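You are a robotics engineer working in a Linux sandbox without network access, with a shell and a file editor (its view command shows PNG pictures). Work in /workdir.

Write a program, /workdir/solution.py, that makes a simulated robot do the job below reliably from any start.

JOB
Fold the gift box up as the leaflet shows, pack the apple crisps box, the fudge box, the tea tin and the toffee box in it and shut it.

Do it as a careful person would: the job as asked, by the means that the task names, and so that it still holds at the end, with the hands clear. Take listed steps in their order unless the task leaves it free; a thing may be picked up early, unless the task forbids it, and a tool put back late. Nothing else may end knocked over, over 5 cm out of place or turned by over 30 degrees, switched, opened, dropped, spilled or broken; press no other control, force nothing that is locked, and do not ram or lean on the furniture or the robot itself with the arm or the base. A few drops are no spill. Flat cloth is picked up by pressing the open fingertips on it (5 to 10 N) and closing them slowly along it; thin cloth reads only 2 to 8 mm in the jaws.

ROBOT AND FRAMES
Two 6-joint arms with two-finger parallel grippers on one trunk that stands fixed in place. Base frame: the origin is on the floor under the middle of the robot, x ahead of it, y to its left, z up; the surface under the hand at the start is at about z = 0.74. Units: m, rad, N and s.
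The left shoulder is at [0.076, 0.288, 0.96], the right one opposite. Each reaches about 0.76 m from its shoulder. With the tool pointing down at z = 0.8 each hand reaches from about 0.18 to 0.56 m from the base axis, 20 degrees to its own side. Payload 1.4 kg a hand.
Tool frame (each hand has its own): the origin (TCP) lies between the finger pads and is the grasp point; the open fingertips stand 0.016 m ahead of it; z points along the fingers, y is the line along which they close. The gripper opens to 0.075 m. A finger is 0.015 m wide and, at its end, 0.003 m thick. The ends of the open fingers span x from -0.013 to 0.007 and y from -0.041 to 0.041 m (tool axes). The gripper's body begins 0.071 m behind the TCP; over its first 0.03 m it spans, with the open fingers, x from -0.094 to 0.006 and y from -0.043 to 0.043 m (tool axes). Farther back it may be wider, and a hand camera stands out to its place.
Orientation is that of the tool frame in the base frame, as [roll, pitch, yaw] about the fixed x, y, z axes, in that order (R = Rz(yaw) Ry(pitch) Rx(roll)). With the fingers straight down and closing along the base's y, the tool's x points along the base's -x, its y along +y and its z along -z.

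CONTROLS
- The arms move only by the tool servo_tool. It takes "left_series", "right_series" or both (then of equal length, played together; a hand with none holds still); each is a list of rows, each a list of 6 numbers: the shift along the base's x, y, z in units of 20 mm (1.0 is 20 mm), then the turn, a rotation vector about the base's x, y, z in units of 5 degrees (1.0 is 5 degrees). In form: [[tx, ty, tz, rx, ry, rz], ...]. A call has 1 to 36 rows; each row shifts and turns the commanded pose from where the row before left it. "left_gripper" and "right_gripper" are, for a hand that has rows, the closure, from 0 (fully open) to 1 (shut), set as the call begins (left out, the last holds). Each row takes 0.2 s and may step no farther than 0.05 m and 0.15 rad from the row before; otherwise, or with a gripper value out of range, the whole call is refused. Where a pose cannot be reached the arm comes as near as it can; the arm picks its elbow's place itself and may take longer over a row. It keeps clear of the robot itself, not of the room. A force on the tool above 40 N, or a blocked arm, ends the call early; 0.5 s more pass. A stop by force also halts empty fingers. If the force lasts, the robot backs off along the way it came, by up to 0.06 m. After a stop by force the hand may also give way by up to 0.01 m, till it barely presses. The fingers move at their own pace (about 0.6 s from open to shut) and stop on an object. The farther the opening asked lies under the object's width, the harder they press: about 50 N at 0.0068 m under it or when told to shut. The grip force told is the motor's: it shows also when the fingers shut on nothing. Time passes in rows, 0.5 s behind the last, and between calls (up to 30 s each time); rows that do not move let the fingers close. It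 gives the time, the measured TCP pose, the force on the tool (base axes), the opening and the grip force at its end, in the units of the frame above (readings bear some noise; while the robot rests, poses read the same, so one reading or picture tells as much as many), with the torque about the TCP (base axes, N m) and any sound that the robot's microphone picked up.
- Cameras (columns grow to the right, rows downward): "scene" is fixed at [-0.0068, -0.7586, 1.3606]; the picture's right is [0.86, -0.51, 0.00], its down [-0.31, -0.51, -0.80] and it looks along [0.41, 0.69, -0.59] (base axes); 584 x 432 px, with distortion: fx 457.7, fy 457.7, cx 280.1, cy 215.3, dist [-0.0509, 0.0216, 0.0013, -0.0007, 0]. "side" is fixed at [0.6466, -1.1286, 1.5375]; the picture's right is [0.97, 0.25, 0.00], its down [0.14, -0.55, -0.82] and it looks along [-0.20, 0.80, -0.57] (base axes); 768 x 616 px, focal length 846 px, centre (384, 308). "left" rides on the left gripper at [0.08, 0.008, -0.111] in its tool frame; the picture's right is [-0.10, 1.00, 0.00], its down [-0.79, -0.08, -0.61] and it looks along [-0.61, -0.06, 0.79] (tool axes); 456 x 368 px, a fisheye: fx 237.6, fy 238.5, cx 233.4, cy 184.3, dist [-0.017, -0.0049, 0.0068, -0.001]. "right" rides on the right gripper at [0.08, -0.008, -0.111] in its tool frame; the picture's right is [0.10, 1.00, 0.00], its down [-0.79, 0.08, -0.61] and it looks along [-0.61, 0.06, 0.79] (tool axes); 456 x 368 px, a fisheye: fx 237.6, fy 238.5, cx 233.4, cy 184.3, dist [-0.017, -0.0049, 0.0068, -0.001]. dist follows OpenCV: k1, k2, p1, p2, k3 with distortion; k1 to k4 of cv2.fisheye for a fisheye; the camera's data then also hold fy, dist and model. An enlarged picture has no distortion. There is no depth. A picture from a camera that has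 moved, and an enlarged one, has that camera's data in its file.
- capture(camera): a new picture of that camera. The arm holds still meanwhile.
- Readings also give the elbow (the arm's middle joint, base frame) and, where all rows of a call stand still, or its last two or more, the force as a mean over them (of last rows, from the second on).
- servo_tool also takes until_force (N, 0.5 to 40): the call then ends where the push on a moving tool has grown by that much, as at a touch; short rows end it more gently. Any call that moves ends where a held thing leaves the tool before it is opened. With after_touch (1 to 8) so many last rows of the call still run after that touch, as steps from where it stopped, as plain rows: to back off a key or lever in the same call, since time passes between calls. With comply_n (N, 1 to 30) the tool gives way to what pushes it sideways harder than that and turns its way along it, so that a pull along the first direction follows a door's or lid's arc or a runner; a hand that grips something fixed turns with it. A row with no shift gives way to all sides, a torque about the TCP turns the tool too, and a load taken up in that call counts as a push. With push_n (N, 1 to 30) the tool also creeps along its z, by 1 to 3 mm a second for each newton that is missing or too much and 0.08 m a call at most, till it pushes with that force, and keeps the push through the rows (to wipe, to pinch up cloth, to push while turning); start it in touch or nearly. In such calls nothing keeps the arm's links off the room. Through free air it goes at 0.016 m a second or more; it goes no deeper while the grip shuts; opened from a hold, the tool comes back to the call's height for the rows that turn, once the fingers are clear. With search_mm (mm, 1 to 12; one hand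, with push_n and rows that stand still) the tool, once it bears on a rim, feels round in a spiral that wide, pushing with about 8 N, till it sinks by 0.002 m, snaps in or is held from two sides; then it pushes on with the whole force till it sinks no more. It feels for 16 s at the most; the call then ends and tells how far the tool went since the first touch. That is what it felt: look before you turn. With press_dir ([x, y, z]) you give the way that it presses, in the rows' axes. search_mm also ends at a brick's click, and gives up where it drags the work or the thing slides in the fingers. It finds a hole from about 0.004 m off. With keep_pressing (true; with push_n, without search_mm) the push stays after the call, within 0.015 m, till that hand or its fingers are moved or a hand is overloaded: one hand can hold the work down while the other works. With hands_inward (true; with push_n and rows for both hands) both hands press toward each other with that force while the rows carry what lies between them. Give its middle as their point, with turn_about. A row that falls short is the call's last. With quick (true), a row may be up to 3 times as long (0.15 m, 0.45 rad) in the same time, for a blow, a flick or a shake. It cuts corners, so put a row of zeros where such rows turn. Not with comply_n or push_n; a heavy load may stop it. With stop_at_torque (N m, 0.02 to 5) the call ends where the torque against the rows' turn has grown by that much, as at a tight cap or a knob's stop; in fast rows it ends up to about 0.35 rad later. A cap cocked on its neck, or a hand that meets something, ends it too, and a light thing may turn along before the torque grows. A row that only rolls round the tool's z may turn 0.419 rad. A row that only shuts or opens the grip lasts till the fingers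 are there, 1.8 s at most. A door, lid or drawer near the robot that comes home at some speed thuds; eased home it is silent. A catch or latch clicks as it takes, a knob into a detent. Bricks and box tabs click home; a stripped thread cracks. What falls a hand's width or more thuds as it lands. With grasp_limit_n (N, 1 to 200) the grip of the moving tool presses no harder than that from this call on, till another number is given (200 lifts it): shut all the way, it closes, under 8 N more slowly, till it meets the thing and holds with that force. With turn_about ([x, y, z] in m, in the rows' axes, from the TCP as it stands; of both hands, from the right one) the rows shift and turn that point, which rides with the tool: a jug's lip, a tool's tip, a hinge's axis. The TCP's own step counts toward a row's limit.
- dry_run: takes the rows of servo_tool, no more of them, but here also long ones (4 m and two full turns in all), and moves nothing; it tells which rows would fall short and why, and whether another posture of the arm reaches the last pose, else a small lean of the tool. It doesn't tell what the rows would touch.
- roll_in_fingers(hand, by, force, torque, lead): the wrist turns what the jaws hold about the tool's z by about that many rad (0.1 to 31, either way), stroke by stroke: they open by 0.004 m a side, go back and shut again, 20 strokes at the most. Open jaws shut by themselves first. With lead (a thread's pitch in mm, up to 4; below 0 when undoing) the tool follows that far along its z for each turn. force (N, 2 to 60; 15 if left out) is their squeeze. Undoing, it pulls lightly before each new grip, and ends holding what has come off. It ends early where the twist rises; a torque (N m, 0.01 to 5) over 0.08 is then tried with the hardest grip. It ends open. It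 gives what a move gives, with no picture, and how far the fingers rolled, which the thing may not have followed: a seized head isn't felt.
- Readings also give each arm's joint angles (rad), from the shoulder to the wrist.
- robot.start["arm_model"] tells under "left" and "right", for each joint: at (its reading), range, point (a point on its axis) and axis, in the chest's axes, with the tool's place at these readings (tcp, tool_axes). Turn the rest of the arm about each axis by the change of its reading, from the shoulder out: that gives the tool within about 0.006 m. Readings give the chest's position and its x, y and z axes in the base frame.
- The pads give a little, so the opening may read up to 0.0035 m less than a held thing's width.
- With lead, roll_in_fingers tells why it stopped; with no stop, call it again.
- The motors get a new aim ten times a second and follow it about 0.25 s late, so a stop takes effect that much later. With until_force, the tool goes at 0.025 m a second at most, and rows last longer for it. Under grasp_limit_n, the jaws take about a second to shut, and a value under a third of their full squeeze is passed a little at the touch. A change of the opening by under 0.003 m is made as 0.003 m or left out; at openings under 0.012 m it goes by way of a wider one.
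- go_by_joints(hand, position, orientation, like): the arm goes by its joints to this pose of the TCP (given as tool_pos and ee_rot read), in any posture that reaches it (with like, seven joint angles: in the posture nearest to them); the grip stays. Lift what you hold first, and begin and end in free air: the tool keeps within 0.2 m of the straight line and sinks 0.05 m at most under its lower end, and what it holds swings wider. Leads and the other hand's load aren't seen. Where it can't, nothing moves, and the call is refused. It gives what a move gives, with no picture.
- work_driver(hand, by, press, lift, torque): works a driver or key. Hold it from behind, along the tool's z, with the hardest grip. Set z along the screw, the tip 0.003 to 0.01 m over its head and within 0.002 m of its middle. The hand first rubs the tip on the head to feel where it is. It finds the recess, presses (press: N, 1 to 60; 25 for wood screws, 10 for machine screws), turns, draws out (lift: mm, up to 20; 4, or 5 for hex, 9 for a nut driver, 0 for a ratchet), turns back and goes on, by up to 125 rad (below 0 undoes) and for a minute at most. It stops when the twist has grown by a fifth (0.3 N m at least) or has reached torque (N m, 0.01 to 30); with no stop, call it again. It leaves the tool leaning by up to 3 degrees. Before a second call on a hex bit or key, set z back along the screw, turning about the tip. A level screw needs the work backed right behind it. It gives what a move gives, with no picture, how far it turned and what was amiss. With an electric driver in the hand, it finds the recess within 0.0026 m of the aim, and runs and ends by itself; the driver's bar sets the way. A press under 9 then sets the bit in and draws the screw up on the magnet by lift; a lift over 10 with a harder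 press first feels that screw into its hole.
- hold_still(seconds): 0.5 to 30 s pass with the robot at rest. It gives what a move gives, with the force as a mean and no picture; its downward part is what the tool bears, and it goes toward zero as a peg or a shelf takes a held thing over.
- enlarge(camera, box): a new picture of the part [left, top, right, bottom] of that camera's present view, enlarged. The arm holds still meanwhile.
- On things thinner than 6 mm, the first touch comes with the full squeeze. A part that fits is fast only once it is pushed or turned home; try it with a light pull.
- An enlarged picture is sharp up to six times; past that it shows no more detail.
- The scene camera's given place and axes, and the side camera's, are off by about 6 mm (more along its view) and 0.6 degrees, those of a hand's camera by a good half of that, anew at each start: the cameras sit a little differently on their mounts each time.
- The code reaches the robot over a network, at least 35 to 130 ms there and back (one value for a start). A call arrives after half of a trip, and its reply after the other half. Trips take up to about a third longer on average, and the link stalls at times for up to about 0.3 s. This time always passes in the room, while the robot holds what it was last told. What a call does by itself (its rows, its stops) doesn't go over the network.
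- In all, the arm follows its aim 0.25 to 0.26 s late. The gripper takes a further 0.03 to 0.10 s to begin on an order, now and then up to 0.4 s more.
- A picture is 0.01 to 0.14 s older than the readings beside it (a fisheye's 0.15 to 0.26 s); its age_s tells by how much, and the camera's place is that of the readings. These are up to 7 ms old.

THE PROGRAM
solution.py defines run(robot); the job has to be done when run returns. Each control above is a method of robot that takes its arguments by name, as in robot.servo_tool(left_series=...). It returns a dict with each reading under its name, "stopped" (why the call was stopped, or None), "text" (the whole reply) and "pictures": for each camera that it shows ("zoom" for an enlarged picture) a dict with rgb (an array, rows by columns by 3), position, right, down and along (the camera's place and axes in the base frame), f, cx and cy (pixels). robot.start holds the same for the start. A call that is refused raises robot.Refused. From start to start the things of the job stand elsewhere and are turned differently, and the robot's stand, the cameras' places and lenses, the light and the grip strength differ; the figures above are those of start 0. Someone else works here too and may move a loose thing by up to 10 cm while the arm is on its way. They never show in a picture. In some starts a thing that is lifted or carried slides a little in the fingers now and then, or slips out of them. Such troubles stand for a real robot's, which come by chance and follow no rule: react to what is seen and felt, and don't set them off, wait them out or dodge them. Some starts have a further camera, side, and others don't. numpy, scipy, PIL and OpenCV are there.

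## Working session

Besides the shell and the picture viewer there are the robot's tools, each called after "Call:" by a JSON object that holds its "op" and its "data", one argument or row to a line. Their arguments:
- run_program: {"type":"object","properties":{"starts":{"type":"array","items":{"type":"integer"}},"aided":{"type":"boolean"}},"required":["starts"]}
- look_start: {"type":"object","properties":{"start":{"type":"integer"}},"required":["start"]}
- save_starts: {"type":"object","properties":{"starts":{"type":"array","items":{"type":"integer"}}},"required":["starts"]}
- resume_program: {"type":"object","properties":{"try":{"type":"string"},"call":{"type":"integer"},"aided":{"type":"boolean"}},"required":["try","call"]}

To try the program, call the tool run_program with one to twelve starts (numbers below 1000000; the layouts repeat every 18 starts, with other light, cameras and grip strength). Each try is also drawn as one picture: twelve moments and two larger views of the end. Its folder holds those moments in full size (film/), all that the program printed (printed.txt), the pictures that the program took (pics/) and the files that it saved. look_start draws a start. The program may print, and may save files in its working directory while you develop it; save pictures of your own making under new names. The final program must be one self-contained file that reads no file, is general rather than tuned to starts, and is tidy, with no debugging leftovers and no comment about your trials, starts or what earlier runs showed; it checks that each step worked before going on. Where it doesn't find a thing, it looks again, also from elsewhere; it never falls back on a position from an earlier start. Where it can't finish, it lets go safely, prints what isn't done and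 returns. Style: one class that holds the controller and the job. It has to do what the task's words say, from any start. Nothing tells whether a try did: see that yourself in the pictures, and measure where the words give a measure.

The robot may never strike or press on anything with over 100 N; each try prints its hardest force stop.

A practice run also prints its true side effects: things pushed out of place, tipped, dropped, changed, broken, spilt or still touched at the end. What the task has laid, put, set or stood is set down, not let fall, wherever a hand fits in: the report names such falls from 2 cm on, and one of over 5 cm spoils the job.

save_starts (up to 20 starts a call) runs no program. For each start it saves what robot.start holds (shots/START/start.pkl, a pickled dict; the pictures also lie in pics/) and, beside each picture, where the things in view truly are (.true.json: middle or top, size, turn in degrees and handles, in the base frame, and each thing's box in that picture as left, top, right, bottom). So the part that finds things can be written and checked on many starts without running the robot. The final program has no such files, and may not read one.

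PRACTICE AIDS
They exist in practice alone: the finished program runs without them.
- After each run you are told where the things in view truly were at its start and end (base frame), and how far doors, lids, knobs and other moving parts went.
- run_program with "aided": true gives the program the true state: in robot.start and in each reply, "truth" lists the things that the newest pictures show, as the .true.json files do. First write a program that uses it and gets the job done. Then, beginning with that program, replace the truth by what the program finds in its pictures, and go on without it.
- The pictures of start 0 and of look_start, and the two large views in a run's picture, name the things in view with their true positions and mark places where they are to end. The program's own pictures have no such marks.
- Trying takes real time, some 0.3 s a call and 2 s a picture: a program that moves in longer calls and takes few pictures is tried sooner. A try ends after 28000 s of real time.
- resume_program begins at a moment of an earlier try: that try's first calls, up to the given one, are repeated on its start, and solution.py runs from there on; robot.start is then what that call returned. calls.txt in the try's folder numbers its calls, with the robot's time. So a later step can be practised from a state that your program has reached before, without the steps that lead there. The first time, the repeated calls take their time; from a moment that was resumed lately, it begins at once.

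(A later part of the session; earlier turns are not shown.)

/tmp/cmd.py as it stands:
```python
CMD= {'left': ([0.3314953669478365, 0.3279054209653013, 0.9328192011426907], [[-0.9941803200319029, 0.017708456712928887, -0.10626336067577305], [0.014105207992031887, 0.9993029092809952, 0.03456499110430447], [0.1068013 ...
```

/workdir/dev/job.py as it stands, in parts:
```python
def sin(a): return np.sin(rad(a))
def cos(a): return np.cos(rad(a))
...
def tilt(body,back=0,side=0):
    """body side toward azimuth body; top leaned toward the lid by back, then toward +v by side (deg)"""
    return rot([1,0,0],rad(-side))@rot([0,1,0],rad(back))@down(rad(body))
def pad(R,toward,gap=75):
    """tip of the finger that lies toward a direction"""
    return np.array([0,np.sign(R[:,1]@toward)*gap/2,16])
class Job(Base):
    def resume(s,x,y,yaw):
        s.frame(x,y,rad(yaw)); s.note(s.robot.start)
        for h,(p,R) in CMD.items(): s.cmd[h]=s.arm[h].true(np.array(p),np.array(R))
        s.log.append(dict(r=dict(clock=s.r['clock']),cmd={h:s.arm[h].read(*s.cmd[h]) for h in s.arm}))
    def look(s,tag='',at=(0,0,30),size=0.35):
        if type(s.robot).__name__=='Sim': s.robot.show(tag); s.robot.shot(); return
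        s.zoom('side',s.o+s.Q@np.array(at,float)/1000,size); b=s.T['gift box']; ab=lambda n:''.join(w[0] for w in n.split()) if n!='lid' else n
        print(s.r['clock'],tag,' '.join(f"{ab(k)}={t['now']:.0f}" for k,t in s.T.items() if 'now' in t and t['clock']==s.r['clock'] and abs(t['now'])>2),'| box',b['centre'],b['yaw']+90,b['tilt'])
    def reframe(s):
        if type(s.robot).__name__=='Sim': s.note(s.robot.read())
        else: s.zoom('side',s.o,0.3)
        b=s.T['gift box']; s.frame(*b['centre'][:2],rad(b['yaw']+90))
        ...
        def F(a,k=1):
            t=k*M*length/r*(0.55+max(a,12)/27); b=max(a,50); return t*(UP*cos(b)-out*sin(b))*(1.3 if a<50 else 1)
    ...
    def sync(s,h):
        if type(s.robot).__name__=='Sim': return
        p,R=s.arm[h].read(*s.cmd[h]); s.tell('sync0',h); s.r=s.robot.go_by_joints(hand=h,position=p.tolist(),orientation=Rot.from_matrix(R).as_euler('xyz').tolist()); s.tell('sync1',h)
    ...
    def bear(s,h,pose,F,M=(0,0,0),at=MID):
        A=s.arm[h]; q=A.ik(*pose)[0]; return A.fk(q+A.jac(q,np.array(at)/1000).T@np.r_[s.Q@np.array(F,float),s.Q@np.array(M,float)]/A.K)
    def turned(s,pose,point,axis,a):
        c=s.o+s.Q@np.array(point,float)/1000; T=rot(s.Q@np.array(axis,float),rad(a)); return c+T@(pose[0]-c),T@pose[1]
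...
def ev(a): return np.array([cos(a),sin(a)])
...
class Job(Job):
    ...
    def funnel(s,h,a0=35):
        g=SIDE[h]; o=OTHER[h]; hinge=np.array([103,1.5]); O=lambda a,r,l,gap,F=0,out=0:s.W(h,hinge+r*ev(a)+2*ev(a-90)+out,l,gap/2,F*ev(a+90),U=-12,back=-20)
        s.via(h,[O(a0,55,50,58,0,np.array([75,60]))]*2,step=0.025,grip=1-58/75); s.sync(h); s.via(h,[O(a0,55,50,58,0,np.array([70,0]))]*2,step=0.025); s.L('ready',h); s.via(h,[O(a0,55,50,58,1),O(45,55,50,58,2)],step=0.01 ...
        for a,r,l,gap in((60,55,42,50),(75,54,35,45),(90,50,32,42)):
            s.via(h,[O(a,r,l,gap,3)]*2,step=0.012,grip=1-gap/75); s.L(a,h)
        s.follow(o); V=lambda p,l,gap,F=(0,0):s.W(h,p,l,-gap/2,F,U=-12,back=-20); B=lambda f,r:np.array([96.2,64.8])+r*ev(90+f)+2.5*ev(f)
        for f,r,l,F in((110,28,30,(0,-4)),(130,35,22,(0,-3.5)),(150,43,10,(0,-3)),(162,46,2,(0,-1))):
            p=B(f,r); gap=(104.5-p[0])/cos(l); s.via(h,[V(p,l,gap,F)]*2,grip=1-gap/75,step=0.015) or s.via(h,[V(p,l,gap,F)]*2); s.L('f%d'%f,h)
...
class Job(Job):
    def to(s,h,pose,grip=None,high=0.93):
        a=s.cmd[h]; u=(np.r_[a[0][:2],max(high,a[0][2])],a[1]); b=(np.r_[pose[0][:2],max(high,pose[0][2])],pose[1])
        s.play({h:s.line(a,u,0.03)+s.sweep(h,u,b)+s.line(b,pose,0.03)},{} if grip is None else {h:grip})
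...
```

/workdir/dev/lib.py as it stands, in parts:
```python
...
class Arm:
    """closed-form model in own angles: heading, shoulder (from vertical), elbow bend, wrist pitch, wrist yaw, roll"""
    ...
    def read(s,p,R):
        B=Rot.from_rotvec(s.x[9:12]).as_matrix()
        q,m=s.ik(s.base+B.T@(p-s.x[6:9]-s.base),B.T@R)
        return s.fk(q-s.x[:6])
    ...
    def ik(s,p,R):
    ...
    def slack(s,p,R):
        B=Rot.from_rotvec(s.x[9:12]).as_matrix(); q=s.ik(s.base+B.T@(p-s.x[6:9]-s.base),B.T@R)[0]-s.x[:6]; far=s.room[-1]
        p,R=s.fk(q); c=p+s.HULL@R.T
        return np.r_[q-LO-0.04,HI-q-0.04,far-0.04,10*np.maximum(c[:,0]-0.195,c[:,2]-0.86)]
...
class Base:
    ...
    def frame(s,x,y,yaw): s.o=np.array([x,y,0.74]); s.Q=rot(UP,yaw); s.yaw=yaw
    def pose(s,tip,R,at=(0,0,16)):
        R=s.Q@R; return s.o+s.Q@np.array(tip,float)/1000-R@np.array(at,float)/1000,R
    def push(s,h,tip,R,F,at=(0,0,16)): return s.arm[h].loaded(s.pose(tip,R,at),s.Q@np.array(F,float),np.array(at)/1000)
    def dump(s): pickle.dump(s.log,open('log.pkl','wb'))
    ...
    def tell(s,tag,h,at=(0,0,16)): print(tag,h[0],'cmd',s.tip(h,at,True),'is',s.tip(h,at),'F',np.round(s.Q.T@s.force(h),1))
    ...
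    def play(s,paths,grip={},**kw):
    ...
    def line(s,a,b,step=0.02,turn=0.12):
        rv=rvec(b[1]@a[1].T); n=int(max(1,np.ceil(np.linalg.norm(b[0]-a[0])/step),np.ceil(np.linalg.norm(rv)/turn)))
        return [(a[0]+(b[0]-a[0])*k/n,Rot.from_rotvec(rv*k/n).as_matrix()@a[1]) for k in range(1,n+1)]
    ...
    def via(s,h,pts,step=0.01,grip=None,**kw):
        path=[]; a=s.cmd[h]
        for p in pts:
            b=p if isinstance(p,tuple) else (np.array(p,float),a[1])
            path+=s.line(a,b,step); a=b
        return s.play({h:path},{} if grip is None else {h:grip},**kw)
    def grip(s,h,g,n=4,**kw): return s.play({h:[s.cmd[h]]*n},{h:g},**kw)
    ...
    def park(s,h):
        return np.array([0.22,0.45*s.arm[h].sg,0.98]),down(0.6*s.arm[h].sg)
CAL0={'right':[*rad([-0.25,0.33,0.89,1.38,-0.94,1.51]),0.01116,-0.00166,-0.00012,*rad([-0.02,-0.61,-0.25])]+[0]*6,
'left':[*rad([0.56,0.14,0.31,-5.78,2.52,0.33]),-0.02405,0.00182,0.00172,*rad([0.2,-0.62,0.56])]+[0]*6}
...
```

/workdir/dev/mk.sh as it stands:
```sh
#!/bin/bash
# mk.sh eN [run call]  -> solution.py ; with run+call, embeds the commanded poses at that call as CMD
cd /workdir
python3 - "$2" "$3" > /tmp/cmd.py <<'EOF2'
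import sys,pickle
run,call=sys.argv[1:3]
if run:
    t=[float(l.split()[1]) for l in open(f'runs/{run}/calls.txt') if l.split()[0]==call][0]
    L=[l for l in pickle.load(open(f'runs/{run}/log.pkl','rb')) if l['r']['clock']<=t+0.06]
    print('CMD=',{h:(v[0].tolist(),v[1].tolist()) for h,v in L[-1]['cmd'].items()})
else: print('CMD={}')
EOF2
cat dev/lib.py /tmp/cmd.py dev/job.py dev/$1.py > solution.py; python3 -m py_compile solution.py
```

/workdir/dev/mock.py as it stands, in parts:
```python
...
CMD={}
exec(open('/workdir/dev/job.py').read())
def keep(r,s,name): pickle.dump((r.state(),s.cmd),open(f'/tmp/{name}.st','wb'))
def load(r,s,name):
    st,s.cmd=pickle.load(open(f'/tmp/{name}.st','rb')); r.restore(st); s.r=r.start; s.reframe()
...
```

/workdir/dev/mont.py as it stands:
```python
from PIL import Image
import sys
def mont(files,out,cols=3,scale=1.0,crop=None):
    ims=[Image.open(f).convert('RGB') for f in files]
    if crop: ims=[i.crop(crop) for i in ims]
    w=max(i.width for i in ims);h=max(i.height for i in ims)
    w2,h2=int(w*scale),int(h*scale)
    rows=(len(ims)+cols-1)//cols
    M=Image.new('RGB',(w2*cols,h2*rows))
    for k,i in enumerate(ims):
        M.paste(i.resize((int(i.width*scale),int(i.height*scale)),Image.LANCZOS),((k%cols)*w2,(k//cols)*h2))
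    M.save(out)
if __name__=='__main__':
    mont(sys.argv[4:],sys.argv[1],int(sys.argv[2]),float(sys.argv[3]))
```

View /workdir/pics/m.png

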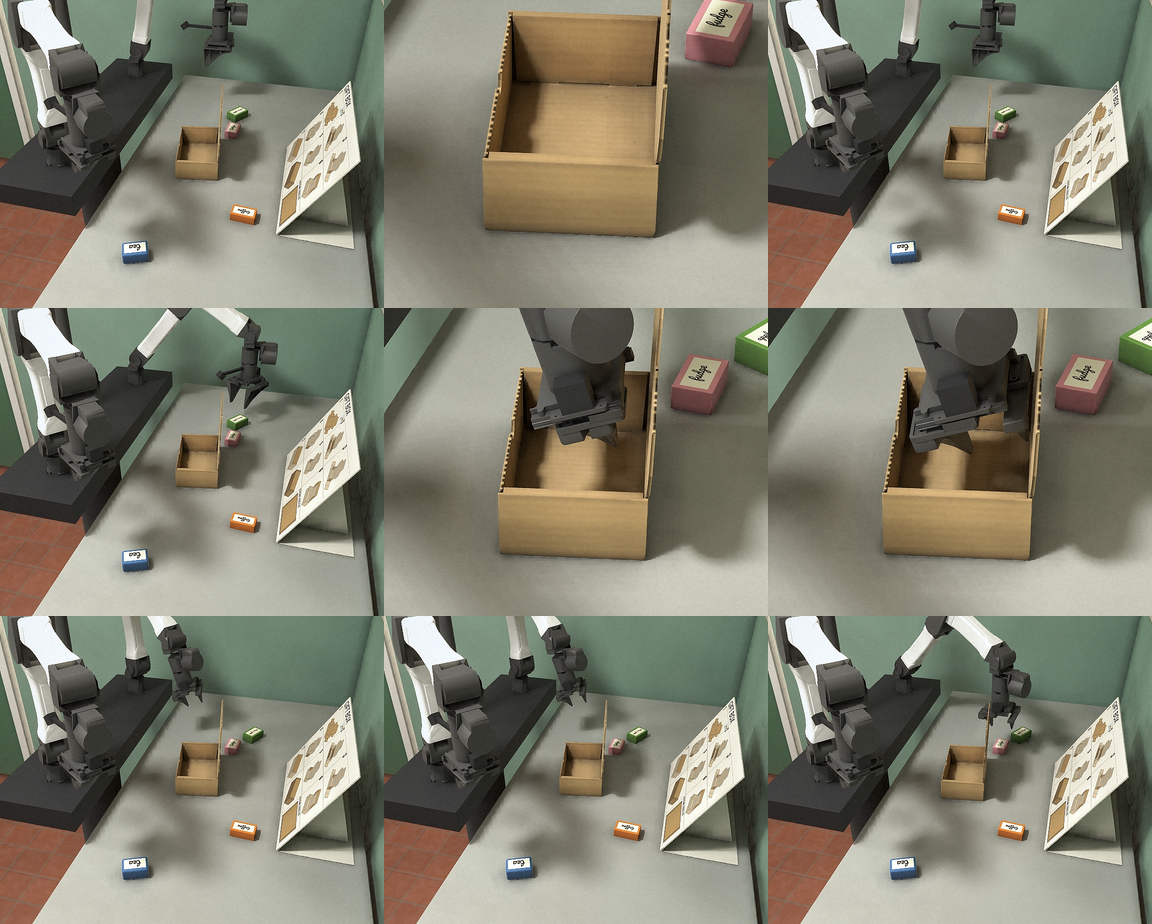

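```bash
cd /workdir
cat >> dev/job.py <<'E'
class Job(Job):
    def lid_pose(s,pose,th): return s.turned(pose,[61.5,0,64.7],[0,1,0],-th)
    def wings(s,lean=30,top=52):
        def P(h,a,th=0,back=0):
            g=SIDE[h]; R=tilt(0,back=-lean); p=s.pose(np.array([61.5-35,92.5*g,64.7+82])-R[:,2]*back,R)
            return s.lid_pose(s.turned(p,[61.5,92.5*g,0],[0,0,1],(a-90)*g),th)
        for h in SIDE: s.to(h,P(h,0,0,70),grip=0.5); s.sync(h)
        s.play({h:s.line(s.cmd[h],P(h,0),0.015)+[P(h,0)] for h in SIDE}); s.play({h:[P(h,0)]*5 for h in SIDE},{h:1 for h in SIDE},grasp_limit_n=200); s.look('pinch',(30,0,100),0.4); print(s.r['left_opening'],s.r['right_opening'])
        s.play({h:[s.bear(h,P(h,a),[0,0,-1.5]) for a in(*range(6,95,6),94)] for h in SIDE}); s.look('folded',(30,0,100),0.4)
        s.play({h:[s.bear(h,P(h,94,t),[0,0,-2],[0,-0.15,0]) for t in(*range(4,top+1,4),top)] for h in SIDE}); s.look('tilted',(30,0,100),0.4)
        s.play({h:[P(h,92,top)]*3 for h in SIDE},{h:0.85 for h in SIDE}); s.play({h:s.line(s.cmd[h],P(h,92,top,60)) for h in SIDE}); s.look('left alone',(30,0,100),0.4)
        for h,g in SIDE.items(): p,R=s.cmd[h]; s.via(h,[(p+s.Q@[0,0.1*g,0.03],R)],step=0.03)
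    def flap_pose(s,pose,f,th): return s.lid_pose(s.turned(pose,[61.5,0,184.1],[0,1,0],-f),th)
    def crease_flap(s,h,th=50,top=60,cone=35):
        g=SIDE[h]; R=tilt(-90*g,side=cone*g); P=lambda f,back=0:s.flap_pose(s.pose(np.array([61.5,62*g,184.1+36])-R[:,2]*back,R),f,th)
        s.to(h,P(0,60),grip=0.3); s.sync(h); s.via(h,[P(0)]*2,step=0.015); s.grip(h,1,n=5,grasp_limit_n=200); s.look('flap',(0,0,100),0.4); print(s.r[h+'_opening'])
        s.via(h,[P(f) for f in(*range(6,top+1,6),top)],step=0.02); s.look('creased',(0,0,100),0.4); s.via(h,[P(40),P(28)]); s.grip(h,0.7,n=2); s.via(h,[P(28,60)],step=0.02); s.look('free',(0,0,100),0.4)
    def shut(s,h,th=50):
        g=SIDE[h]; Hf=np.array([61.5-119.4*sin(th),64.7+119.4*cos(th)]); D=lambda a:np.array([-cos(a),sin(a)])
        def P(f,r,lean,gap,up=0):
            R=tilt(-90*g,back=lean,side=10*g); q=Hf+r*D(90-th-f)+(2+up)*D(180-th-f); return s.pose([q[0],25*g,q[1]],R,pad(R,[-1,0,0],gap))
        at=lambda gap:pad(tilt(-90*g),[-1,0,0],gap); push=lambda p,f,N,gap:s.bear(h,p,[-N*D(-th-f)[0]*-1,0,N*D(-th-f)[1]],at=at(gap))
        s.to(h,P(25,46,-20,56,25),grip=1-56/75); s.sync(h)
        for f,r,l,gap in((50,44,-20,56),(80,40,-16,56),(100,37,-15,49),(114,35,-16,42)):
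            s.via(h,[push(P(f,r,l,gap),f,4,gap)]*2,grip=1-gap/75,step=0.012); s.look(f,(0,0,100),0.4)
        W=P(114,35,-16,42)
        for t in(10,17,24): s.via(h,[s.bear(h,s.lid_pose(W,t),[0,0,-4])]*2,step=0.008); s.look('t%d'%t,(0,0,60),0.3)
        p,R=s.lid_pose(W,24); s.via(h,[(p,R),(p-R[:,2]*0.05,R)],grip=0.25); s.look('let go',(0,0,60),0.3)
        R=tilt(-90*g,back=-5,side=10*g); s.via(h,[s.pose([-35,0,115],R)]*2,grip=1,step=0.02); s.via(h,[s.push(h,[-42,0,z],R,[0,0,-4]) for z in(95,80,67)]+[s.push(h,[-42,0,66],R,[0,0,-10])]*3); s.look('pressed',(0,0,60),0.3)
        s.via(h,[s.pose([-42,0,120],R)],step=0.02); s.look('done',(0,0,60),0.3); s.grip(h,1,n=20); s.look('done',(0,0,60),0.3)
E
cat > dev/e67.py <<'E'
def run(robot,cal=CAL0):
    s=Job(robot,cal); s.resume(.392,-.042,11); s.reframe(); s.wings(); s.dump(); s.to('left',s.park('left')); s.reframe(); s.crease_flap('right'); s.dump(); s.reframe(); s.shut('right'); s.dump()
E
bash dev/mk.sh e67 079_start0 425
```

```text
(no output)
```

Call:
{"op": "resume_program", "data": {
  "try": "079_start0",
  "call": 425,
  "aided": true
}}

```text
start 0: the program ran to its end; ended at 670 s after 57 calls; force stops 0; side effects: none; picture: runs/081_start0/film.png
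truly, at the start (base frame, m): gift box middle [0.342, -0.112, 0.741], turned -74.0 degrees; apple crisps box middle [0.467, 0.264, 0.755], turned 56.0 degrees; gift box inside top [0.346, -0.111, 0.743], turned -74.0 degrees; fudge box middle [0.469, 0.147, 0.753], turned 85.0 degrees; tea tin middle [0.338, -0.477, 0.756], turned -158.0 degrees; toffee box middle [0.572, -0.274, 0.752], turned 176.0 degrees; gift box left wall top middle [0.296, 0.052, 0.741], turned to 0.0 degrees (shut 90.0, open 0.0); gift box left inner wall middle [0.287, 0.085, 0.741], turned to 0.0 degrees (shut 90.0, open 0.0); gift box left outer wall middle [0.306, 0.018, 0.741], turned to 0.0 degrees (shut 90.0, open 0.0); gift box left back ear middle [0.396, 0.036, 0.741], turned to 0.0 degrees (shut 90.0, open 0.0); gift box left front ear middle [0.219, -0.014, 0.741], turned to -0.0 degrees (shut 90.0, open 0.0); gift box right front ear middle [0.287, -0.259, 0.741], turned to -0.0 degrees (shut 90.0, open 0.0); gift box right outer wall middle [0.378, -0.242, 0.741], turned to 0.0 degrees (shut 90.0, open 0.0); gift box left lid wing middle [0.489, 0.049, 0.741], turned to 0.0 degrees (shut 90.0, open 0.0); gift box right wall top middle [0.387, -0.275, 0.741], turned to 0.0 degrees (shut 90.0, open 0.0); gift box back wall middle [0.431, -0.087, 0.741], turned to -0.0 degrees (shut 90.0, open 0.0)
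truly, at the end (base frame, m): gift box middle [0.402, -0.052, 0.741], turned -77.0 degrees; apple crisps box middle [0.467, 0.264, 0.755], turned 56.0 degrees; gift box inside top [0.406, -0.051, 0.743], turned -77.0 degrees; fudge box middle [0.469, 0.147, 0.753], turned 85.0 degrees; tea tin middle [0.338, -0.477, 0.756], turned -158.0 degrees; toffee box middle [0.572, -0.274, 0.752], turned 176.0 degrees; gift box lid middle [0.449, -0.041, 0.863], turned to 11.4 degrees (shut 90.0, open 0.0); gift box front wall middle [0.342, -0.065, 0.773], turned to 90.3 degrees (shut 90.0, open 0.0); gift box tuck flap middle [0.431, -0.045, 0.949], turned to -0.4 degrees (shut 90.0, open 0.0); gift box right lid wing middle [0.453, -0.148, 0.86], turned to 54.5 degrees (shut 90.0, open 0.0); gift box right wall top middle [0.423, -0.15, 0.805], turned to 81.1 degrees (shut 90.0, open 0.0); gift box left wall top middle [0.38, 0.046, 0.805], turned to 82.4 degrees (shut 90.0, open 0.0); gift box left lid wing middle [0.408, 0.059, 0.86], turned to 51.3 degrees (shut 90.0, open 0.0); gift box right front ear middle [0.39, -0.157, 0.772], turned to 89.6 degrees (shut 90.0, open 0.0); gift box right inner wall middle [0.423, -0.146, 0.775], turned to 98.2 degrees (shut 90.0, open 0.0); gift box back wall middle [0.461, -0.039, 0.773], turned to 90.7 degrees (shut 90.0, open 0.0)
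truly, parts that move: gift box left wall top turns from 90 (shut) to 0 (open) degrees: 0 at the start, 0 to 82.5 on the way, 82.4 at the end; gift box left inner wall turns from 90 (shut) to 0 (open) degrees: 0 at the start, 0 to 96.9 on the way, 96.9 at the end; gift box left outer wall turns from 90 (shut) to 0 (open) degrees: 0 at the start, 0 to 89.6 on the way, 89.6 at the end; gift box left back ear turns from 90 (shut) to 0 (open) degrees: 0 at the start, 0 to 89.5 on the way, 89.5 at the end; gift box left front ear turns from 90 (shut) to 0 (open) degrees: -0 at the start, -0 to 89.6 on the way, 89.6 at the end; gift box right front ear turns from 90 (shut) to 0 (open) degrees: -0 at the start, -0 to 89.6 on the way, 89.6 at the end; gift box right outer wall turns from 90 (shut) to 0 (open) degrees: 0 at the start, 0 to 89.6 on the way, 89.6 at the end; gift box left lid wing turns from 90 (shut) to 0 (open) degrees: 0 at the start, -1.4 to 94.1 on the way, 51.3 at the end
 tilted rwt=81 rlw=102 rfe=90 row=90 riw=98 llw=91 lwt=82 low=90 lid=30 liw=97 | box [0.394, -0.055, 0.75] 13.0 8
tamed left 615.3 38
tamed right 615.3 9
tamed left 617.2 45
tamed right 617.2 43
619.5 left alone rwt=81 rfe=90 row=90 riw=98 llw=51 lwt=82 low=90 liw=97 lfe=90 fw=90 | box [0.401, -0.053, 0.741] 13.0 0
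sync0 r cmd [-95.2 -96.4 196.2] is [-95.3 -96.4 196.1] F [0.2 0.1 0.7]
sync1 r cmd [-95.2 -96.4 196.2] is [-95.3 -96.4 196.1] F [-0.7 -0.5  0.1]
633.8 flap rwt=81 rlw=55 rfe=90 row=90 riw=98 rbe=90 lid=11 fw=90 bw=91 | box [0.401, -0.053, 0.741] 13.0 0
0.0
tamed right 633.8 48
636.7 creased rwt=81 rlw=55 rfe=90 row=90 riw=98 rbe=90 lid=11 fw=90 bw=91 | box [0.401, -0.053, 0.741] 13.0 0
tamed right 636.7 29
tamed right 640.0 62
TEXT 641.4 ['right hand out of reach, approached as far as the arm can: row 4 (row 4: joint 3 at its end (1 is at the shoulder); short by 0.002 m and 0.07 rad)']
641.4 free rwt=81 rlw=55 rfe=90 row=90 riw=98 rbe=90 lid=11 fw=90 bw=91 | box [0.401, -0.053, 0.741] 13.0 0
sync0 r cmd [-41.1 -26.7 188.9] is [-40.3 -29.3 188. ] F [-1.6 -0.8 -0.7]
sync1 r cmd [-41.1 -26.7 188.9] is [-41.4 -26.9 188.7] F [-1.3 -1.3  0.2]
646.6 50 rwt=81 rlw=55 rfe=90 row=90 riw=98 llw=51 rbe=90 lid=11 fw=90 | box [0.401, -0.053, 0.741] 13.0 0
648.1 80 rwt=81 rlw=55 rfe=90 row=90 riw=98 rbe=90 lid=11 fw=90 bw=91 | box [0.401, -0.053, 0.741] 13.0 0
649.4 100 rwt=81 rlw=55 rfe=90 row=90 riw=98 rbe=90 lid=11 fw=90 bw=91 | box [0.401, -0.053, 0.741] 13.0 0
650.4 114 rwt=81 rlw=55 rfe=90 row=90 riw=98 llw=51 lid=11 fw=90 bw=91 | box [0.401, -0.053, 0.741] 13.0 0
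653.1 t10 rwt=81 rlw=55 rfe=90 row=90 riw=98 rbe=90 lid=11 fw=90 bw=91 | box [0.401, -0.053, 0.741] 13.0 0
654.4 t17 rwt=81 rlw=55 rfe=90 row=90 riw=98 rbe=90 lid=11 lfe=90 fw=90 bw=91 | box [0.401, -0.053, 0.741] 13.0 0
655.6 t24 rwt=81 rlw=55 rfe=90 row=90 riw=98 rbe=90 lwt=82 lid=11 fw=90 bw=91 | box [0.401, -0.053, 0.741] 13.0 0
658.1 let go rwt=81 rlw=54 rfe=90 row=90 riw=98 rbe=90 lwt=82 lid=11 fw=90 | box [0.402, -0.052, 0.741] 13.0 0
TEXT 663.4 ['the right forearm leant on something, up to 6 N']
663.4 pressed rwt=81 rfe=90 row=90 riw=98 lwt=82 low=90 lid=11 liw=97 fw=90 bw=91 | box [0.402, -0.052, 0.742] 13.0 1
TEXT 665.1 ['the right forearm leant on something, up to 5 N']
665.1 done rwt=81 rlw=54 rfe=90 riw=98 llw=51 lwt=82 lid=11 lfe=90 fw=90 | box [0.402, -0.052, 0.741] 13.0 0
669.8 done rwt=81 rlw=54 rfe=90 riw=98 llw=51 lwt=82 lid=11 fw=90 bw=91 | box [0.402, -0.052, 0.741] 13.0 0
```

```bash
cd /workdir; head -14 runs/081_start0/printed.txt | cut -c1-190; ls runs/081_start0/pics/*_zoom.png | sort | sed -n 3,6p | xargs python dev/mont.py pics/m.png 2 0.7
```

```text
sync0 l cmd [ 61.5 162.5 207.3] is [ 61.2 164.6 208.4] F [ 0.   0.6 -0.4]
sync1 l cmd [ 61.5 162.5 207.3] is [ 61.  164.2 207.9] F [-4.2  1.7 -1.1]
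sync0 r cmd [  61.5 -162.5  207.3] is [  61.6 -163.8  208.5] F [ 0.9 -0.3 -0.2]
sync1 r cmd [  61.5 -162.5  207.3] is [  61.5 -163.9  207. ] F [ 0.6 -0.   0.9]
607.4 pinch rwt=81 row=90 riw=98 rbe=90 lwt=82 lbe=90 | box [0.387, -0.043, 0.742] 10.0 0
0.002 0.0024
611.5 folded rwt=81 rlw=94 row=90 riw=98 llw=94 rbe=90 lwt=82 tf=-5 liw=97 | box [0.39, -0.043, 0.742] 9.0 0
tamed left 611.5 39
tamed right 611.5 36
615.3 tilted rwt=81 rlw=102 rfe=90 row=90 riw=98 llw=91 lwt=82 low=90 lid=30 liw=97 | box [0.394, -0.055, 0.75] 13.0 8
tamed left 615.3 38
tamed right 615.3 9
tamed left 617.2 45
tamed right 617.2 43
```

View /workdir/pics/m.png

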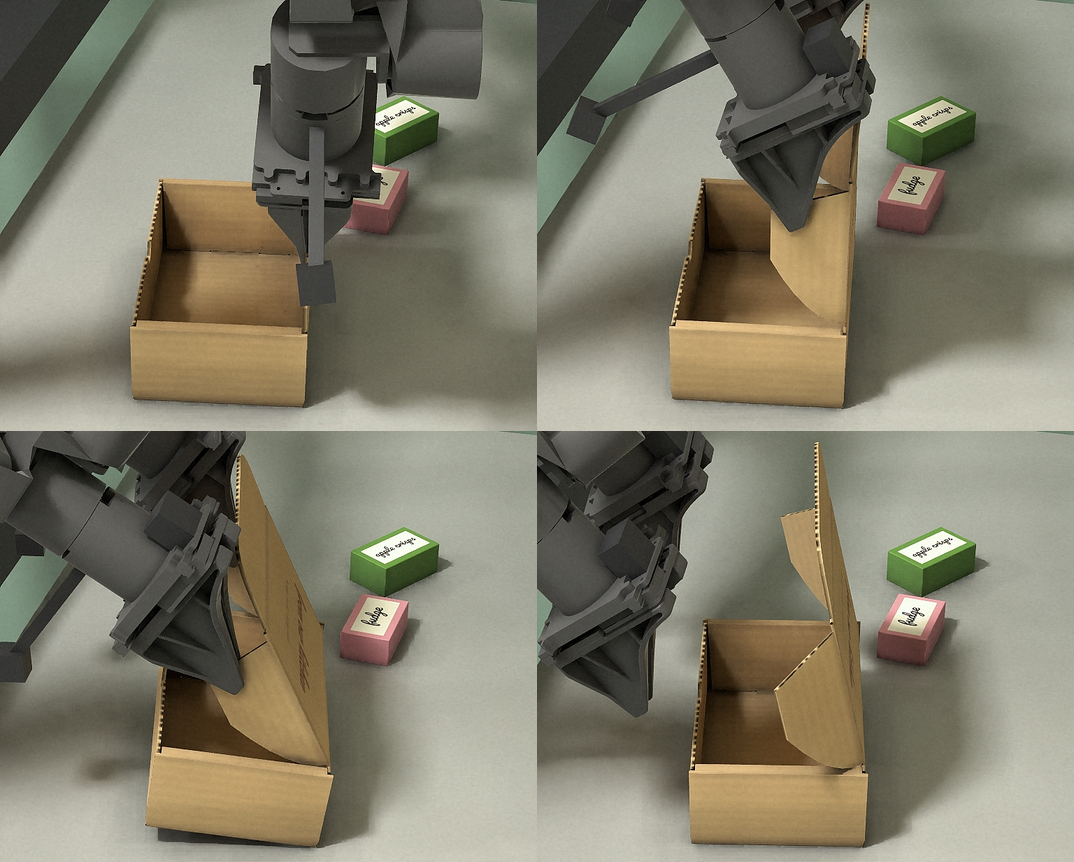

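```bash
cd /workdir; cat > /tmp/t.py <<'E'
exec(open('/workdir/dev/lib.py').read()); CMD={}
exec(open('/workdir/dev/job.py').read())
s=Job.__new__(Job); s.arm={h:Arm(h) for h in SIDE}
for h in SIDE: s.arm[h].x=np.array(CAL0[h])
names=[f'lo{i+1}' for i in range(6)]+[f'hi{i+1}' for i in range(6)]+['far']+['hull']*10
def rep(tag,h,p):
    g=s.arm[h].slack(*p); q=s.arm[h].ik(*p)[0]; print(tag,h[0],np.round(deg(q)),{names[i]:round(v,2) for i,v in enumerate(g) if v<0.1})
for fr in((.39,-.043,10),(.42,0,0),(.44,0,0)):
    s.frame(fr[0],fr[1],rad(fr[2])); print(fr)
    def P(h,a,th=0,back=0,lean=30):
        g=SIDE[h]; R=tilt(0,back=-lean); p=s.pose(np.array([61.5-35,92.5*g,64.7+82])-R[:,2]*back,R)
        return s.lid_pose(s.turned(p,[61.5,92.5*g,0],[0,0,1],(a-90)*g),th)
    for h in SIDE:
        for a,th,b in((0,0,60),(0,0,0),(45,0,0),(94,40,0),(94,52,0),(94,52,30)): rep((a,th,b),h,P(h,a,th,b))
    h='right'; g=-1
    for cone in(35,55):
        R=tilt(-90*g,side=cone*g); F=lambda f,back=0,th=50:s.flap_pose(s.pose(np.array([61.5,62*g,184.1+36])-R[:,2]*back,R),f,th)
        for f in(0,30,60): rep(('flap',cone,f),h,F(f))
E
python /tmp/t.py
```

```text
(0.39, -0.043, 10)
(0, 0, 60) l [-20.  19.  76.  69.  26.  57.] {}
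(0, 0, 0) l [-23.  23.  81.  57.  25.  53.] {}
(45, 0, 0) l [-32.  14.  96.  40.   1.   2.] {}
(94, 40, 0) l [-63.  22. 118.   5. -65. -56.] {'hull': np.float64(-0.08)}
(94, 52, 0) l [-68.  34. 125. -30. -77. -41.] {'hull': np.float64(-0.02)}
(94, 52, 30) l [-73.  31. 121.  -2. -81. -62.] {'lo5': np.float64(0.09), 'hull': np.float64(-0.29)}
(0, 0, 60) r [  8.  38.  47.  96. -30. -92.] {}
(0, 0, 0) r [ 12.  37.  60.  82. -30. -88.] {}
(45, 0, 0) r [ 16.  18.  90.  48. -18. -35.] {}
(94, 40, 0) r [ 39.  13. 149. -49.  29.  15.] {'hull': np.float64(0.05)}
(94, 52, 0) r [ 43.  43. 153. -97.  34.   9.] {'lo4': np.float64(-0.48), 'hi3': np.float64(0.09), 'hull': np.float64(0.09)}
(94, 52, 30) r [  48.   45.  158. -103.   40.   10.] {'lo4': np.float64(-0.59), 'hi3': np.float64(-0.0), 'hull': np.float64(-0.21)}
('flap', 35, 0) r [ 30. -21. 147.  -2. -19. -76.] {}
('flap', 35, 30) r [  36.   47.  166. -115.   -9.  -86.] {'lo4': np.float64(-0.89), 'hi3': np.float64(-0.14), 'hull': np.float64(0.05)}
('flap', 35, 60) r [  35.   93.  138. -158.  -11.  -98.] {'lo4': np.float64(-1.58)}
('flap', 55, 0) r [ 13. -11. 147.  -8. -53. -87.] {}
('flap', 55, 30) r [  14.   43.  162. -106.  -52.  -89.] {'lo4': np.float64(-0.74), 'hi3': np.float64(-0.08)}
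('flap', 55, 60) r [  13.   87.  139. -154.  -52.  -92.] {'lo4': np.float64(-1.51)}
(0.42, 0, 0)
(0, 0, 60) l [-12.  35.  52.  87.  29.  76.] {'hi4': np.float64(0.05)}
(0, 0, 0) l [-16.  36.  61.  74.  29.  72.] {}
(45, 0, 0) l [-22.  20.  87.  45.  11.  20.] {}
(94, 40, 0) l [-49.  18. 134. -33. -47. -26.] {}
(94, 52, 0) l [-53.  38. 139. -73. -54. -14.] {}
(94, 52, 30) l [-58.  36. 143. -73. -59. -17.] {}
(0, 0, 60) r [ 12.  35.  52.  87. -29. -76.] {}
(0, 0, 0) r [ 16.  36.  61.  74. -29. -72.] {}
(45, 0, 0) r [ 22.  20.  87.  45. -11. -20.] {}
(94, 40, 0) r [ 49.  18. 134. -33.  47.  26.] {}
(94, 52, 0) r [ 53.  38. 139. -73.  54.  14.] {'lo4': np.float64(-0.03)}
(94, 52, 30) r [ 58.  36. 143. -73.  59.  17.] {'lo4': np.float64(0.0), 'hull': np.float64(-0.06)}
('flap', 35, 0) r [ 45.  -7. 138.  -9.   2. -63.] {}
('flap', 35, 30) r [ 54.  34. 153. -88.  19. -81.] {'lo4': np.float64(-0.32), 'hi3': np.float64(0.09)}
('flap', 35, 60) r [  52.   81.  131. -140.   15. -106.] {'lo4': np.float64(-1.24)}
('flap', 55, 0) r [ 30.  -4. 145. -26. -29. -68.] {}
('flap', 55, 30) r [  36.   40.  156. -100.  -19.  -84.] {'lo4': np.float64(-0.57), 'hi3': np.float64(0.03)}
('flap', 55, 60) r [  35.   80.  137. -139.  -21. -102.] {'lo4': np.float64(-1.25)}
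(0.44, 0, 0)
(0, 0, 60) l [-12.  41.  42.  91.  29.  77.] {'hi4': np.float64(-0.06)}
(0, 0, 0) l [-15.  41.  53.  77.  29.  73.] {}
(45, 0, 0) l [-21.  24.  81.  46.  12.  21.] {}
(94, 40, 0) l [-46.  21. 131. -33. -44. -24.] {}
(94, 52, 0) l [-50.  39. 136. -72. -51. -13.] {}
(94, 52, 30) l [-55.  37. 140. -72. -56. -15.] {}
(0, 0, 60) r [ 12.  41.  42.  91. -29. -77.] {}
(0, 0, 0) r [ 15.  41.  53.  77. -29. -73.] {}
(45, 0, 0) r [ 21.  24.  81.  46. -12. -21.] {}
(94, 40, 0) r [ 46.  21. 131. -33.  44.  24.] {}
(94, 52, 0) r [ 50.  39. 136. -72.  51.  13.] {'lo4': np.float64(-0.02)}
(94, 52, 30) r [ 55.  37. 140. -72.  56.  15.] {'lo4': np.float64(-0.01)}
('flap', 35, 0) r [ 42.  -4. 135. -10.  -0. -65.] {}
('flap', 35, 30) r [ 50.  33. 150. -85.  14. -82.] {'lo4': np.float64(-0.28)}
('flap', 35, 60) r [  48.   79.  130. -136.   11. -105.] {'lo4': np.float64(-1.17)}
('flap', 55, 0) r [ 28.  -0. 142. -26. -31. -69.] {}
('flap', 55, 30) r [ 33.  38. 153. -94. -22. -84.] {'lo4': np.float64(-0.47), 'hi3': np.float64(0.09)}
('flap', 55, 60) r [  32.   77.  135. -134.  -24. -101.] {'lo4': np.float64(-1.16)}
```

```bash
cd /workdir
cat >> dev/job.py <<'E'
class Job(Job):
    def wings(s,lean=30,top=46,goal=(.42,0,0)):
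        def P(h,a,th=0,back=0,d=(0,0,0)):
            g=SIDE[h]; R=tilt(0,back=-lean); p=s.pose(np.array([61.5-35,92.5*g,64.7+82])-R[:,2]*back+np.multiply(d,[1,g,1]),R)
            return s.lid_pose(s.turned(p,[61.5,92.5*g,0],[0,0,1],(a-90)*g),th)
        for h in SIDE: s.to(h,P(h,0,0,60),grip=0.5); s.sync(h)
        s.play({h:s.line(s.cmd[h],P(h,0),0.015)+[P(h,0)] for h in SIDE}); s.play({h:[P(h,0)]*5 for h in SIDE},{h:1 for h in SIDE},grasp_limit_n=200); print(s.r['left_opening'],s.r['right_opening'])
        a0=np.array([*s.o[:2],s.yaw]); paths={h:[] for h in SIDE}
        for t in (*np.linspace(0,1,17)[1:],1):
            s.frame(*(a0+(np.array(goal)-a0)*t))
            for h in SIDE: paths[h].append(s.bear(h,P(h,94*t),[0,0,0]))
        s.play(paths); s.look('folded',(30,0,100),0.4)
        s.play({h:[s.bear(h,P(h,94,t),[0,0,-2],[0,-0.15,0]) for t in(*range(4,top+1,4),top,top)] for h in SIDE}); s.look('tilted',(30,0,100),0.4)
        s.play({h:[P(h,92,top)]*3 for h in SIDE},{h:0.85 for h in SIDE}); s.look('open',(30,0,100),0.4); s.play({h:[P(h,92,top,0,d) for d in((0,0,15),(-4,0,32),(-4,0,32),(-4,30,34),(0,70,36))] for h in SIDE}); s.look('left alone',(30,0,100),0.4)
    def doorstop(s,h):
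        Q=lambda d,F=(0,0):s.W(h,np.array([86,63])+d*ev(36),54,0,F,U=-51)
        s.via(h,[Q(70)]*2,step=0.025,grip=1); s.sync(h); s.via(h,[Q(20),Q(0),Q(0),Q(0,(0,-6)),Q(0,(0,-6))],step=0.012); s.tell('stop',h); s.look('stop',(0,0,100),0.4); s.Qs=Q
    def shut(s,h,th=50):
        g=SIDE[h]; Hf=np.array([61.5-119.4*sin(th),64.7+119.4*cos(th)]); D=lambda a:np.array([-cos(a),sin(a)])
        def P(f,r,lean,gap,up=0):
            R=tilt(-90*g,back=lean,side=10*g); q=Hf+r*D(90-th-f)+(2+up)*D(180-th-f); return s.pose([q[0],25*g,q[1]],R,pad(R,[-1,0,0],gap))
        at=lambda gap:pad(tilt(-90*g),[-1,0,0],gap); push=lambda p,f,N,gap:s.bear(h,p,[N*D(-th-f)[0],0,N*D(-th-f)[1]],at=at(gap))
        p,R=P(-8,42,-20,56,25); s.to(h,(p+s.Q@[0,0.1*g,0],R),grip=1-56/75); s.via(h,[(p,R)],step=0.03); s.sync(h)
        for f,r,l,gap in((0,42,-20,56),(25,42,-20,56),(50,42,-20,56),(80,40,-16,56),(100,37,-15,49),(114,35,-16,42)):
            s.via(h,[push(P(f,r,l,gap),f,4,gap)]*2,grip=1-gap/75,step=0.012); s.look(f,(0,0,100),0.4)
        W=P(114,35,-16,42); s.via(OTHER[h],[s.Qs(0),s.Qs(70)],step=0.02); s.look('alone',(0,0,100),0.4)
        for t in(10,17,24): s.via(h,[s.bear(h,s.lid_pose(W,t),[0,0,-4])]*2,step=0.008); s.look('t%d'%t,(0,0,60),0.3)
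        p,R=s.lid_pose(W,24); s.via(h,[(p,R),(p-R[:,2]*0.05,R)],grip=0.25); s.look('let go',(0,0,60),0.3)
        R=tilt(-90*g,back=-5,side=10*g); s.via(h,[s.pose([-35,0,115],R)]*2,grip=1,step=0.02); s.via(h,[s.push(h,[-42,0,z],R,[0,0,-4]) for z in(95,80,67)]+[s.push(h,[-42,0,66],R,[0,0,-10])]*3); s.look('pressed',(0,0,60),0.3)
        s.via(h,[s.pose([-42,0,120],R)],step=0.02); s.look('done',(0,0,60),0.3); s.grip(h,1,n=20); s.look('done',(0,0,60),0.3)
E
cat > dev/e68.py <<'E'
def run(robot,cal=CAL0):
    s=Job(robot,cal); s.resume(.392,-.042,11); s.reframe(); s.wings(); s.dump(); s.reframe(); s.doorstop('left'); s.dump(); s.shut('right'); s.dump()
E
bash dev/mk.sh e68 079_start0 425
```

```text
(no output)
```

Call:
{"op": "resume_program", "data": {
  "try": "079_start0",
  "call": 425,
  "aided": true
}}

```text
start 0: the program ran to its end; ended at 660 s after 53 calls; force stops 0; side effects: none; picture: runs/082_start0/film.png
truly, at the start (base frame, m): gift box middle [0.342, -0.112, 0.741], turned -74.0 degrees; apple crisps box middle [0.467, 0.264, 0.755], turned 56.0 degrees; gift box inside top [0.346, -0.111, 0.743], turned -74.0 degrees; fudge box middle [0.469, 0.147, 0.753], turned 85.0 degrees; tea tin middle [0.338, -0.477, 0.756], turned -158.0 degrees; toffee box middle [0.572, -0.274, 0.752], turned 176.0 degrees; gift box left wall top middle [0.296, 0.052, 0.741], turned to 0.0 degrees (shut 90.0, open 0.0); gift box left inner wall middle [0.287, 0.085, 0.741], turned to 0.0 degrees (shut 90.0, open 0.0); gift box left outer wall middle [0.306, 0.018, 0.741], turned to 0.0 degrees (shut 90.0, open 0.0); gift box left back ear middle [0.396, 0.036, 0.741], turned to 0.0 degrees (shut 90.0, open 0.0); gift box left front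 ear middle [0.219, -0.014, 0.741], turned to -0.0 degrees (shut 90.0, open 0.0); gift box right front ear middle [0.287, -0.259, 0.741], turned to -0.0 degrees (shut 90.0, open 0.0); gift box right outer wall middle [0.378, -0.242, 0.741], turned to 0.0 degrees (shut 90.0, open 0.0); gift box left lid wing middle [0.489, 0.049, 0.741], turned to 0.0 degrees (shut 90.0, open 0.0); gift box right wall top middle [0.387, -0.275, 0.741], turned to 0.0 degrees (shut 90.0, open 0.0); gift box back wall middle [0.431, -0.087, 0.741], turned to -0.0 degrees (shut 90.0, open 0.0)
truly, at the end (base frame, m): gift box middle [0.421, -0.001, 0.741], turned -91.0 degrees; apple crisps box middle [0.467, 0.264, 0.755], turned 56.0 degrees; gift box inside top [0.425, -0.001, 0.743], turned -91.0 degrees; fudge box middle [0.469, 0.147, 0.753], turned 85.0 degrees; tea tin middle [0.338, -0.477, 0.756], turned -158.0 degrees; toffee box middle [0.572, -0.274, 0.752], turned 176.0 degrees; gift box left wall top middle [0.423, 0.1, 0.805], turned to 82.5 degrees (shut 90.0, open 0.0); gift box left lid wing middle [0.451, 0.105, 0.858], turned to 51.7 degrees (shut 90.0, open 0.0); gift box lid middle [0.466, -0.002, 0.862], turned to 14.6 degrees (shut 90.0, open 0.0); gift box left front ear middle [0.39, 0.1, 0.772], turned to 89.6 degrees (shut 90.0, open 0.0); gift box front wall middle [0.36, 0.001, 0.773], turned to 90.3 degrees (shut 90.0, open 0.0); gift box tuck flap middle [0.443, -0.001, 0.947], turned to 0.3 degrees (shut 90.0, open 0.0); gift box left outer wall middle [0.423, 0.103, 0.773], turned to 89.6 degrees (shut 90.0, open 0.0); gift box left inner wall middle [0.423, 0.096, 0.774], turned to 96.8 degrees (shut 90.0, open 0.0); gift box right lid wing middle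 [0.445, -0.106, 0.858], turned to 58.1 degrees (shut 90.0, open 0.0); gift box right wall top middle [0.419, -0.101, 0.805], turned to 81.0 degrees (shut 90.0, open 0.0)
truly, parts that move: gift box left wall top turns from 90 (shut) to 0 (open) degrees: 0 at the start, 0 to 82.5 on the way, 82.5 at the end; gift box left inner wall turns from 90 (shut) to 0 (open) degrees: 0 at the start, 0 to 96.8 on the way, 96.8 at the end; gift box left outer wall turns from 90 (shut) to 0 (open) degrees: 0 at the start, 0 to 89.6 on the way, 89.6 at the end; gift box left back ear turns from 90 (shut) to 0 (open) degrees: 0 at the start, 0 to 89.6 on the way, 89.6 at the end; gift box left front ear turns from 90 (shut) to 0 (open) degrees: -0 at the start, -0 to 89.6 on the way, 89.6 at the end; gift box right front ear turns from 90 (shut) to 0 (open) degrees: -0 at the start, -0 to 89.6 on the way, 89.6 at the end; gift box right outer wall turns from 90 (shut) to 0 (open) degrees: 0 at the start, 0 to 89.6 on the way, 89.6 at the end; gift box left lid wing turns from 90 (shut) to 0 (open) degrees: 0 at the start, -1.4 to 94.1 on the way, 51.7 at the end
riw=98 llw=94 rbe=90 lwt=82 low=90 liw=97 | box [0.422, -0.003, 0.742] -1.0 0
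615.5 open rwt=81 rlw=69 rfe=90 row=90 riw=98 llw=66 lwt=82 low=90 liw=97 lfe=90 | box [0.421, -0.001, 0.741] -1.0 0
tamed right 615.5 20
617.6 left alone rwt=81 rlw=69 rfe=90 row=90 riw=98 llw=66 lwt=82 low=90 liw=97 lfe=90 | box [0.421, -0.001, 0.741] -1.0 0
sync0 l cmd [-45.3 144.1 105.2] is [-45.1 144.8 105.7] F [-3.7 -1.1  0.6]
sync1 l cmd [-45.3 144.1 105.2] is [-45.2 144.5 105.7] F [-0.4 -1.3  0.7]
stop l cmd [-56.7  98.5  40.1] is [-46.1  90.   62.8] F [0.1 0.2 5.2]
624.8 stop rwt=81 rlw=68 rfe=90 llw=66 lwt=82 low=90 lbe=90 liw=97 lfe=90 fw=90 | box [0.421, -0.001, 0.742] -1.0 0
sync0 r cmd [-11.7 -26.7 200.2] is [-11.4 -26.6 198.2] F [-3.3 -2.5 -0.3]
sync1 r cmd [-11.7 -26.7 200.2] is [-12.2 -27.1 199.3] F [-1.  -0.8  0. ]
632.8 0 rlw=64 llw=52 lwt=82 low=90 lbe=90 lid=14 liw=97 lfe=90 fw=90 | box [0.421, -0.001, 0.742] -1.0 0
634.1 25 rlw=64 llw=52 lwt=82 low=90 lbe=90 lid=14 liw=97 lfe=90 fw=90 | box [0.421, -0.001, 0.742] -1.0 0
635.3 50 rlw=64 llw=52 lwt=82 low=90 lbe=90 lid=14 liw=97 lfe=90 fw=90 | box [0.421, -0.001, 0.742] -1.0 0
636.8 80 rwt=81 rlw=63 llw=52 lwt=82 low=90 lbe=90 lid=14 liw=97 lfe=90 | box [0.421, -0.001, 0.742] -1.0 0
638.1 100 rwt=81 rlw=63 llw=52 lwt=82 low=90 lbe=90 lid=14 liw=97 lfe=90 | box [0.421, -0.001, 0.742] -1.0 0
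639.2 114 rwt=81 rlw=62 llw=52 lwt=82 low=90 lbe=90 lid=14 liw=97 lfe=90 | box [0.421, -0.001, 0.742] -1.0 0
641.0 alone rwt=81 rlw=60 llw=52 lwt=82 low=90 lid=14 liw=97 lfe=90 fw=90 | box [0.421, -0.001, 0.741] -1.0 0
643.5 t10 rwt=81 rlw=60 rfe=90 row=90 riw=98 llw=52 lwt=82 low=90 lid=14 fw=90 | box [0.421, -0.001, 0.741] -1.0 0
644.8 t17 rwt=81 rlw=60 rfe=90 row=90 riw=98 llw=52 lwt=82 low=90 lfe=90 fw=90 | box [0.421, -0.001, 0.741] -1.0 0
646.1 t24 rwt=81 rfe=90 row=90 riw=98 llw=52 lwt=82 low=90 liw=97 lfe=90 fw=90 | box [0.421, -0.001, 0.741] -1.0 0
648.5 let go rwt=81 rlw=60 rfe=90 llw=52 lwt=82 low=90 lbe=90 liw=97 lfe=90 fw=90 | box [0.423, -0.001, 0.741] -1.0 0
TEXT 653.8 ['the right forearm leant on something, up to 6 N']
653.8 pressed rwt=81 rfe=90 riw=98 llw=52 lwt=82 low=90 lid=15 liw=97 lfe=90 fw=90 | box [0.422, 0.0, 0.742] -1.0 0
TEXT 655.5 ['the right forearm leant on something, up to 5 N']
655.5 done rwt=81 rlw=58 llw=52 lwt=82 low=90 lid=15 liw=97 lfe=90 fw=90 | box [0.421, -0.001, 0.741] -1.0 0
660.2 done rwt=81 rlw=58 llw=52 lwt=82 low=90 lid=15 liw=97 lfe=90 fw=90 | box [0.421, -0.001, 0.741] -1.0 0
```

```bash
cd /workdir; head -8 runs/082_start0/printed.txt | cut -c1-190; ls runs/082_start0/pics/*_zoom.png | sort | sed -n 3,6p | xargs python dev/mont.py pics/m.png 2 0.7; python - <<'E'
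import json,glob
for f in sorted(glob.glob('/workdir/runs/082_start0/pics/*zoom*.json'))[:6]: print(f[-22:], list(json.load(open(f)).keys())[:12])
E
```

```text
sync0 l cmd [ 61.5 157.5 198.7] is [ 61.3 158.9 198.6] F [ 1.5 -0.2  0. ]
sync1 l cmd [ 61.5 157.5 198.7] is [ 61.7 158.6 198.5] F [ 1.4 -0.1  0.2]
sync0 r cmd [  61.5 -157.5  198.7] is [  61.7 -159.3  200. ] F [ 1.3 -0.5 -0.1]
sync1 r cmd [  61.5 -157.5  198.7] is [  61.8 -159.   198.6] F [ 7.2 -1.3  2.3]
0.002 0.0024
610.9 folded rwt=81 rlw=94 row=90 riw=98 llw=93 rbe=90 lwt=82 tf=-4 liw=97 | box [0.417, -0.004, 0.742] 0.0 0
614.2 tilted rwt=81 rlw=94 rfe=90 row=90 riw=98 llw=94 rbe=90 lwt=82 low=90 liw=97 | box [0.422, -0.003, 0.742] -1.0 0
615.5 open rwt=81 rlw=69 rfe=90 row=90 riw=98 llw=66 lwt=82 low=90 liw=97 lfe=90 | box [0.421, -0.001, 0.741] -1.0 0
rt0/pics/489_zoom.json ['position', 'right', 'down', 'along', 'f', 'cx', 'cy', 'age_s']
rt0/pics/491_zoom.json ['position', 'right', 'down', 'along', 'f', 'cx', 'cy', 'age_s']
rt0/pics/499_zoom.json ['position', 'right', 'down', 'along', 'f', 'cx', 'cy', 'age_s']
rt0/pics/501_zoom.json ['position', 'right', 'down', 'along', 'f', 'cx', 'cy', 'age_s']
rt0/pics/503_zoom.json ['position', 'right', 'down', 'along', 'f', 'cx', 'cy', 'age_s']
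rt0/pics/505_zoom.json ['position', 'right', 'down', 'along', 'f', 'cx', 'cy', 'age_s']
```

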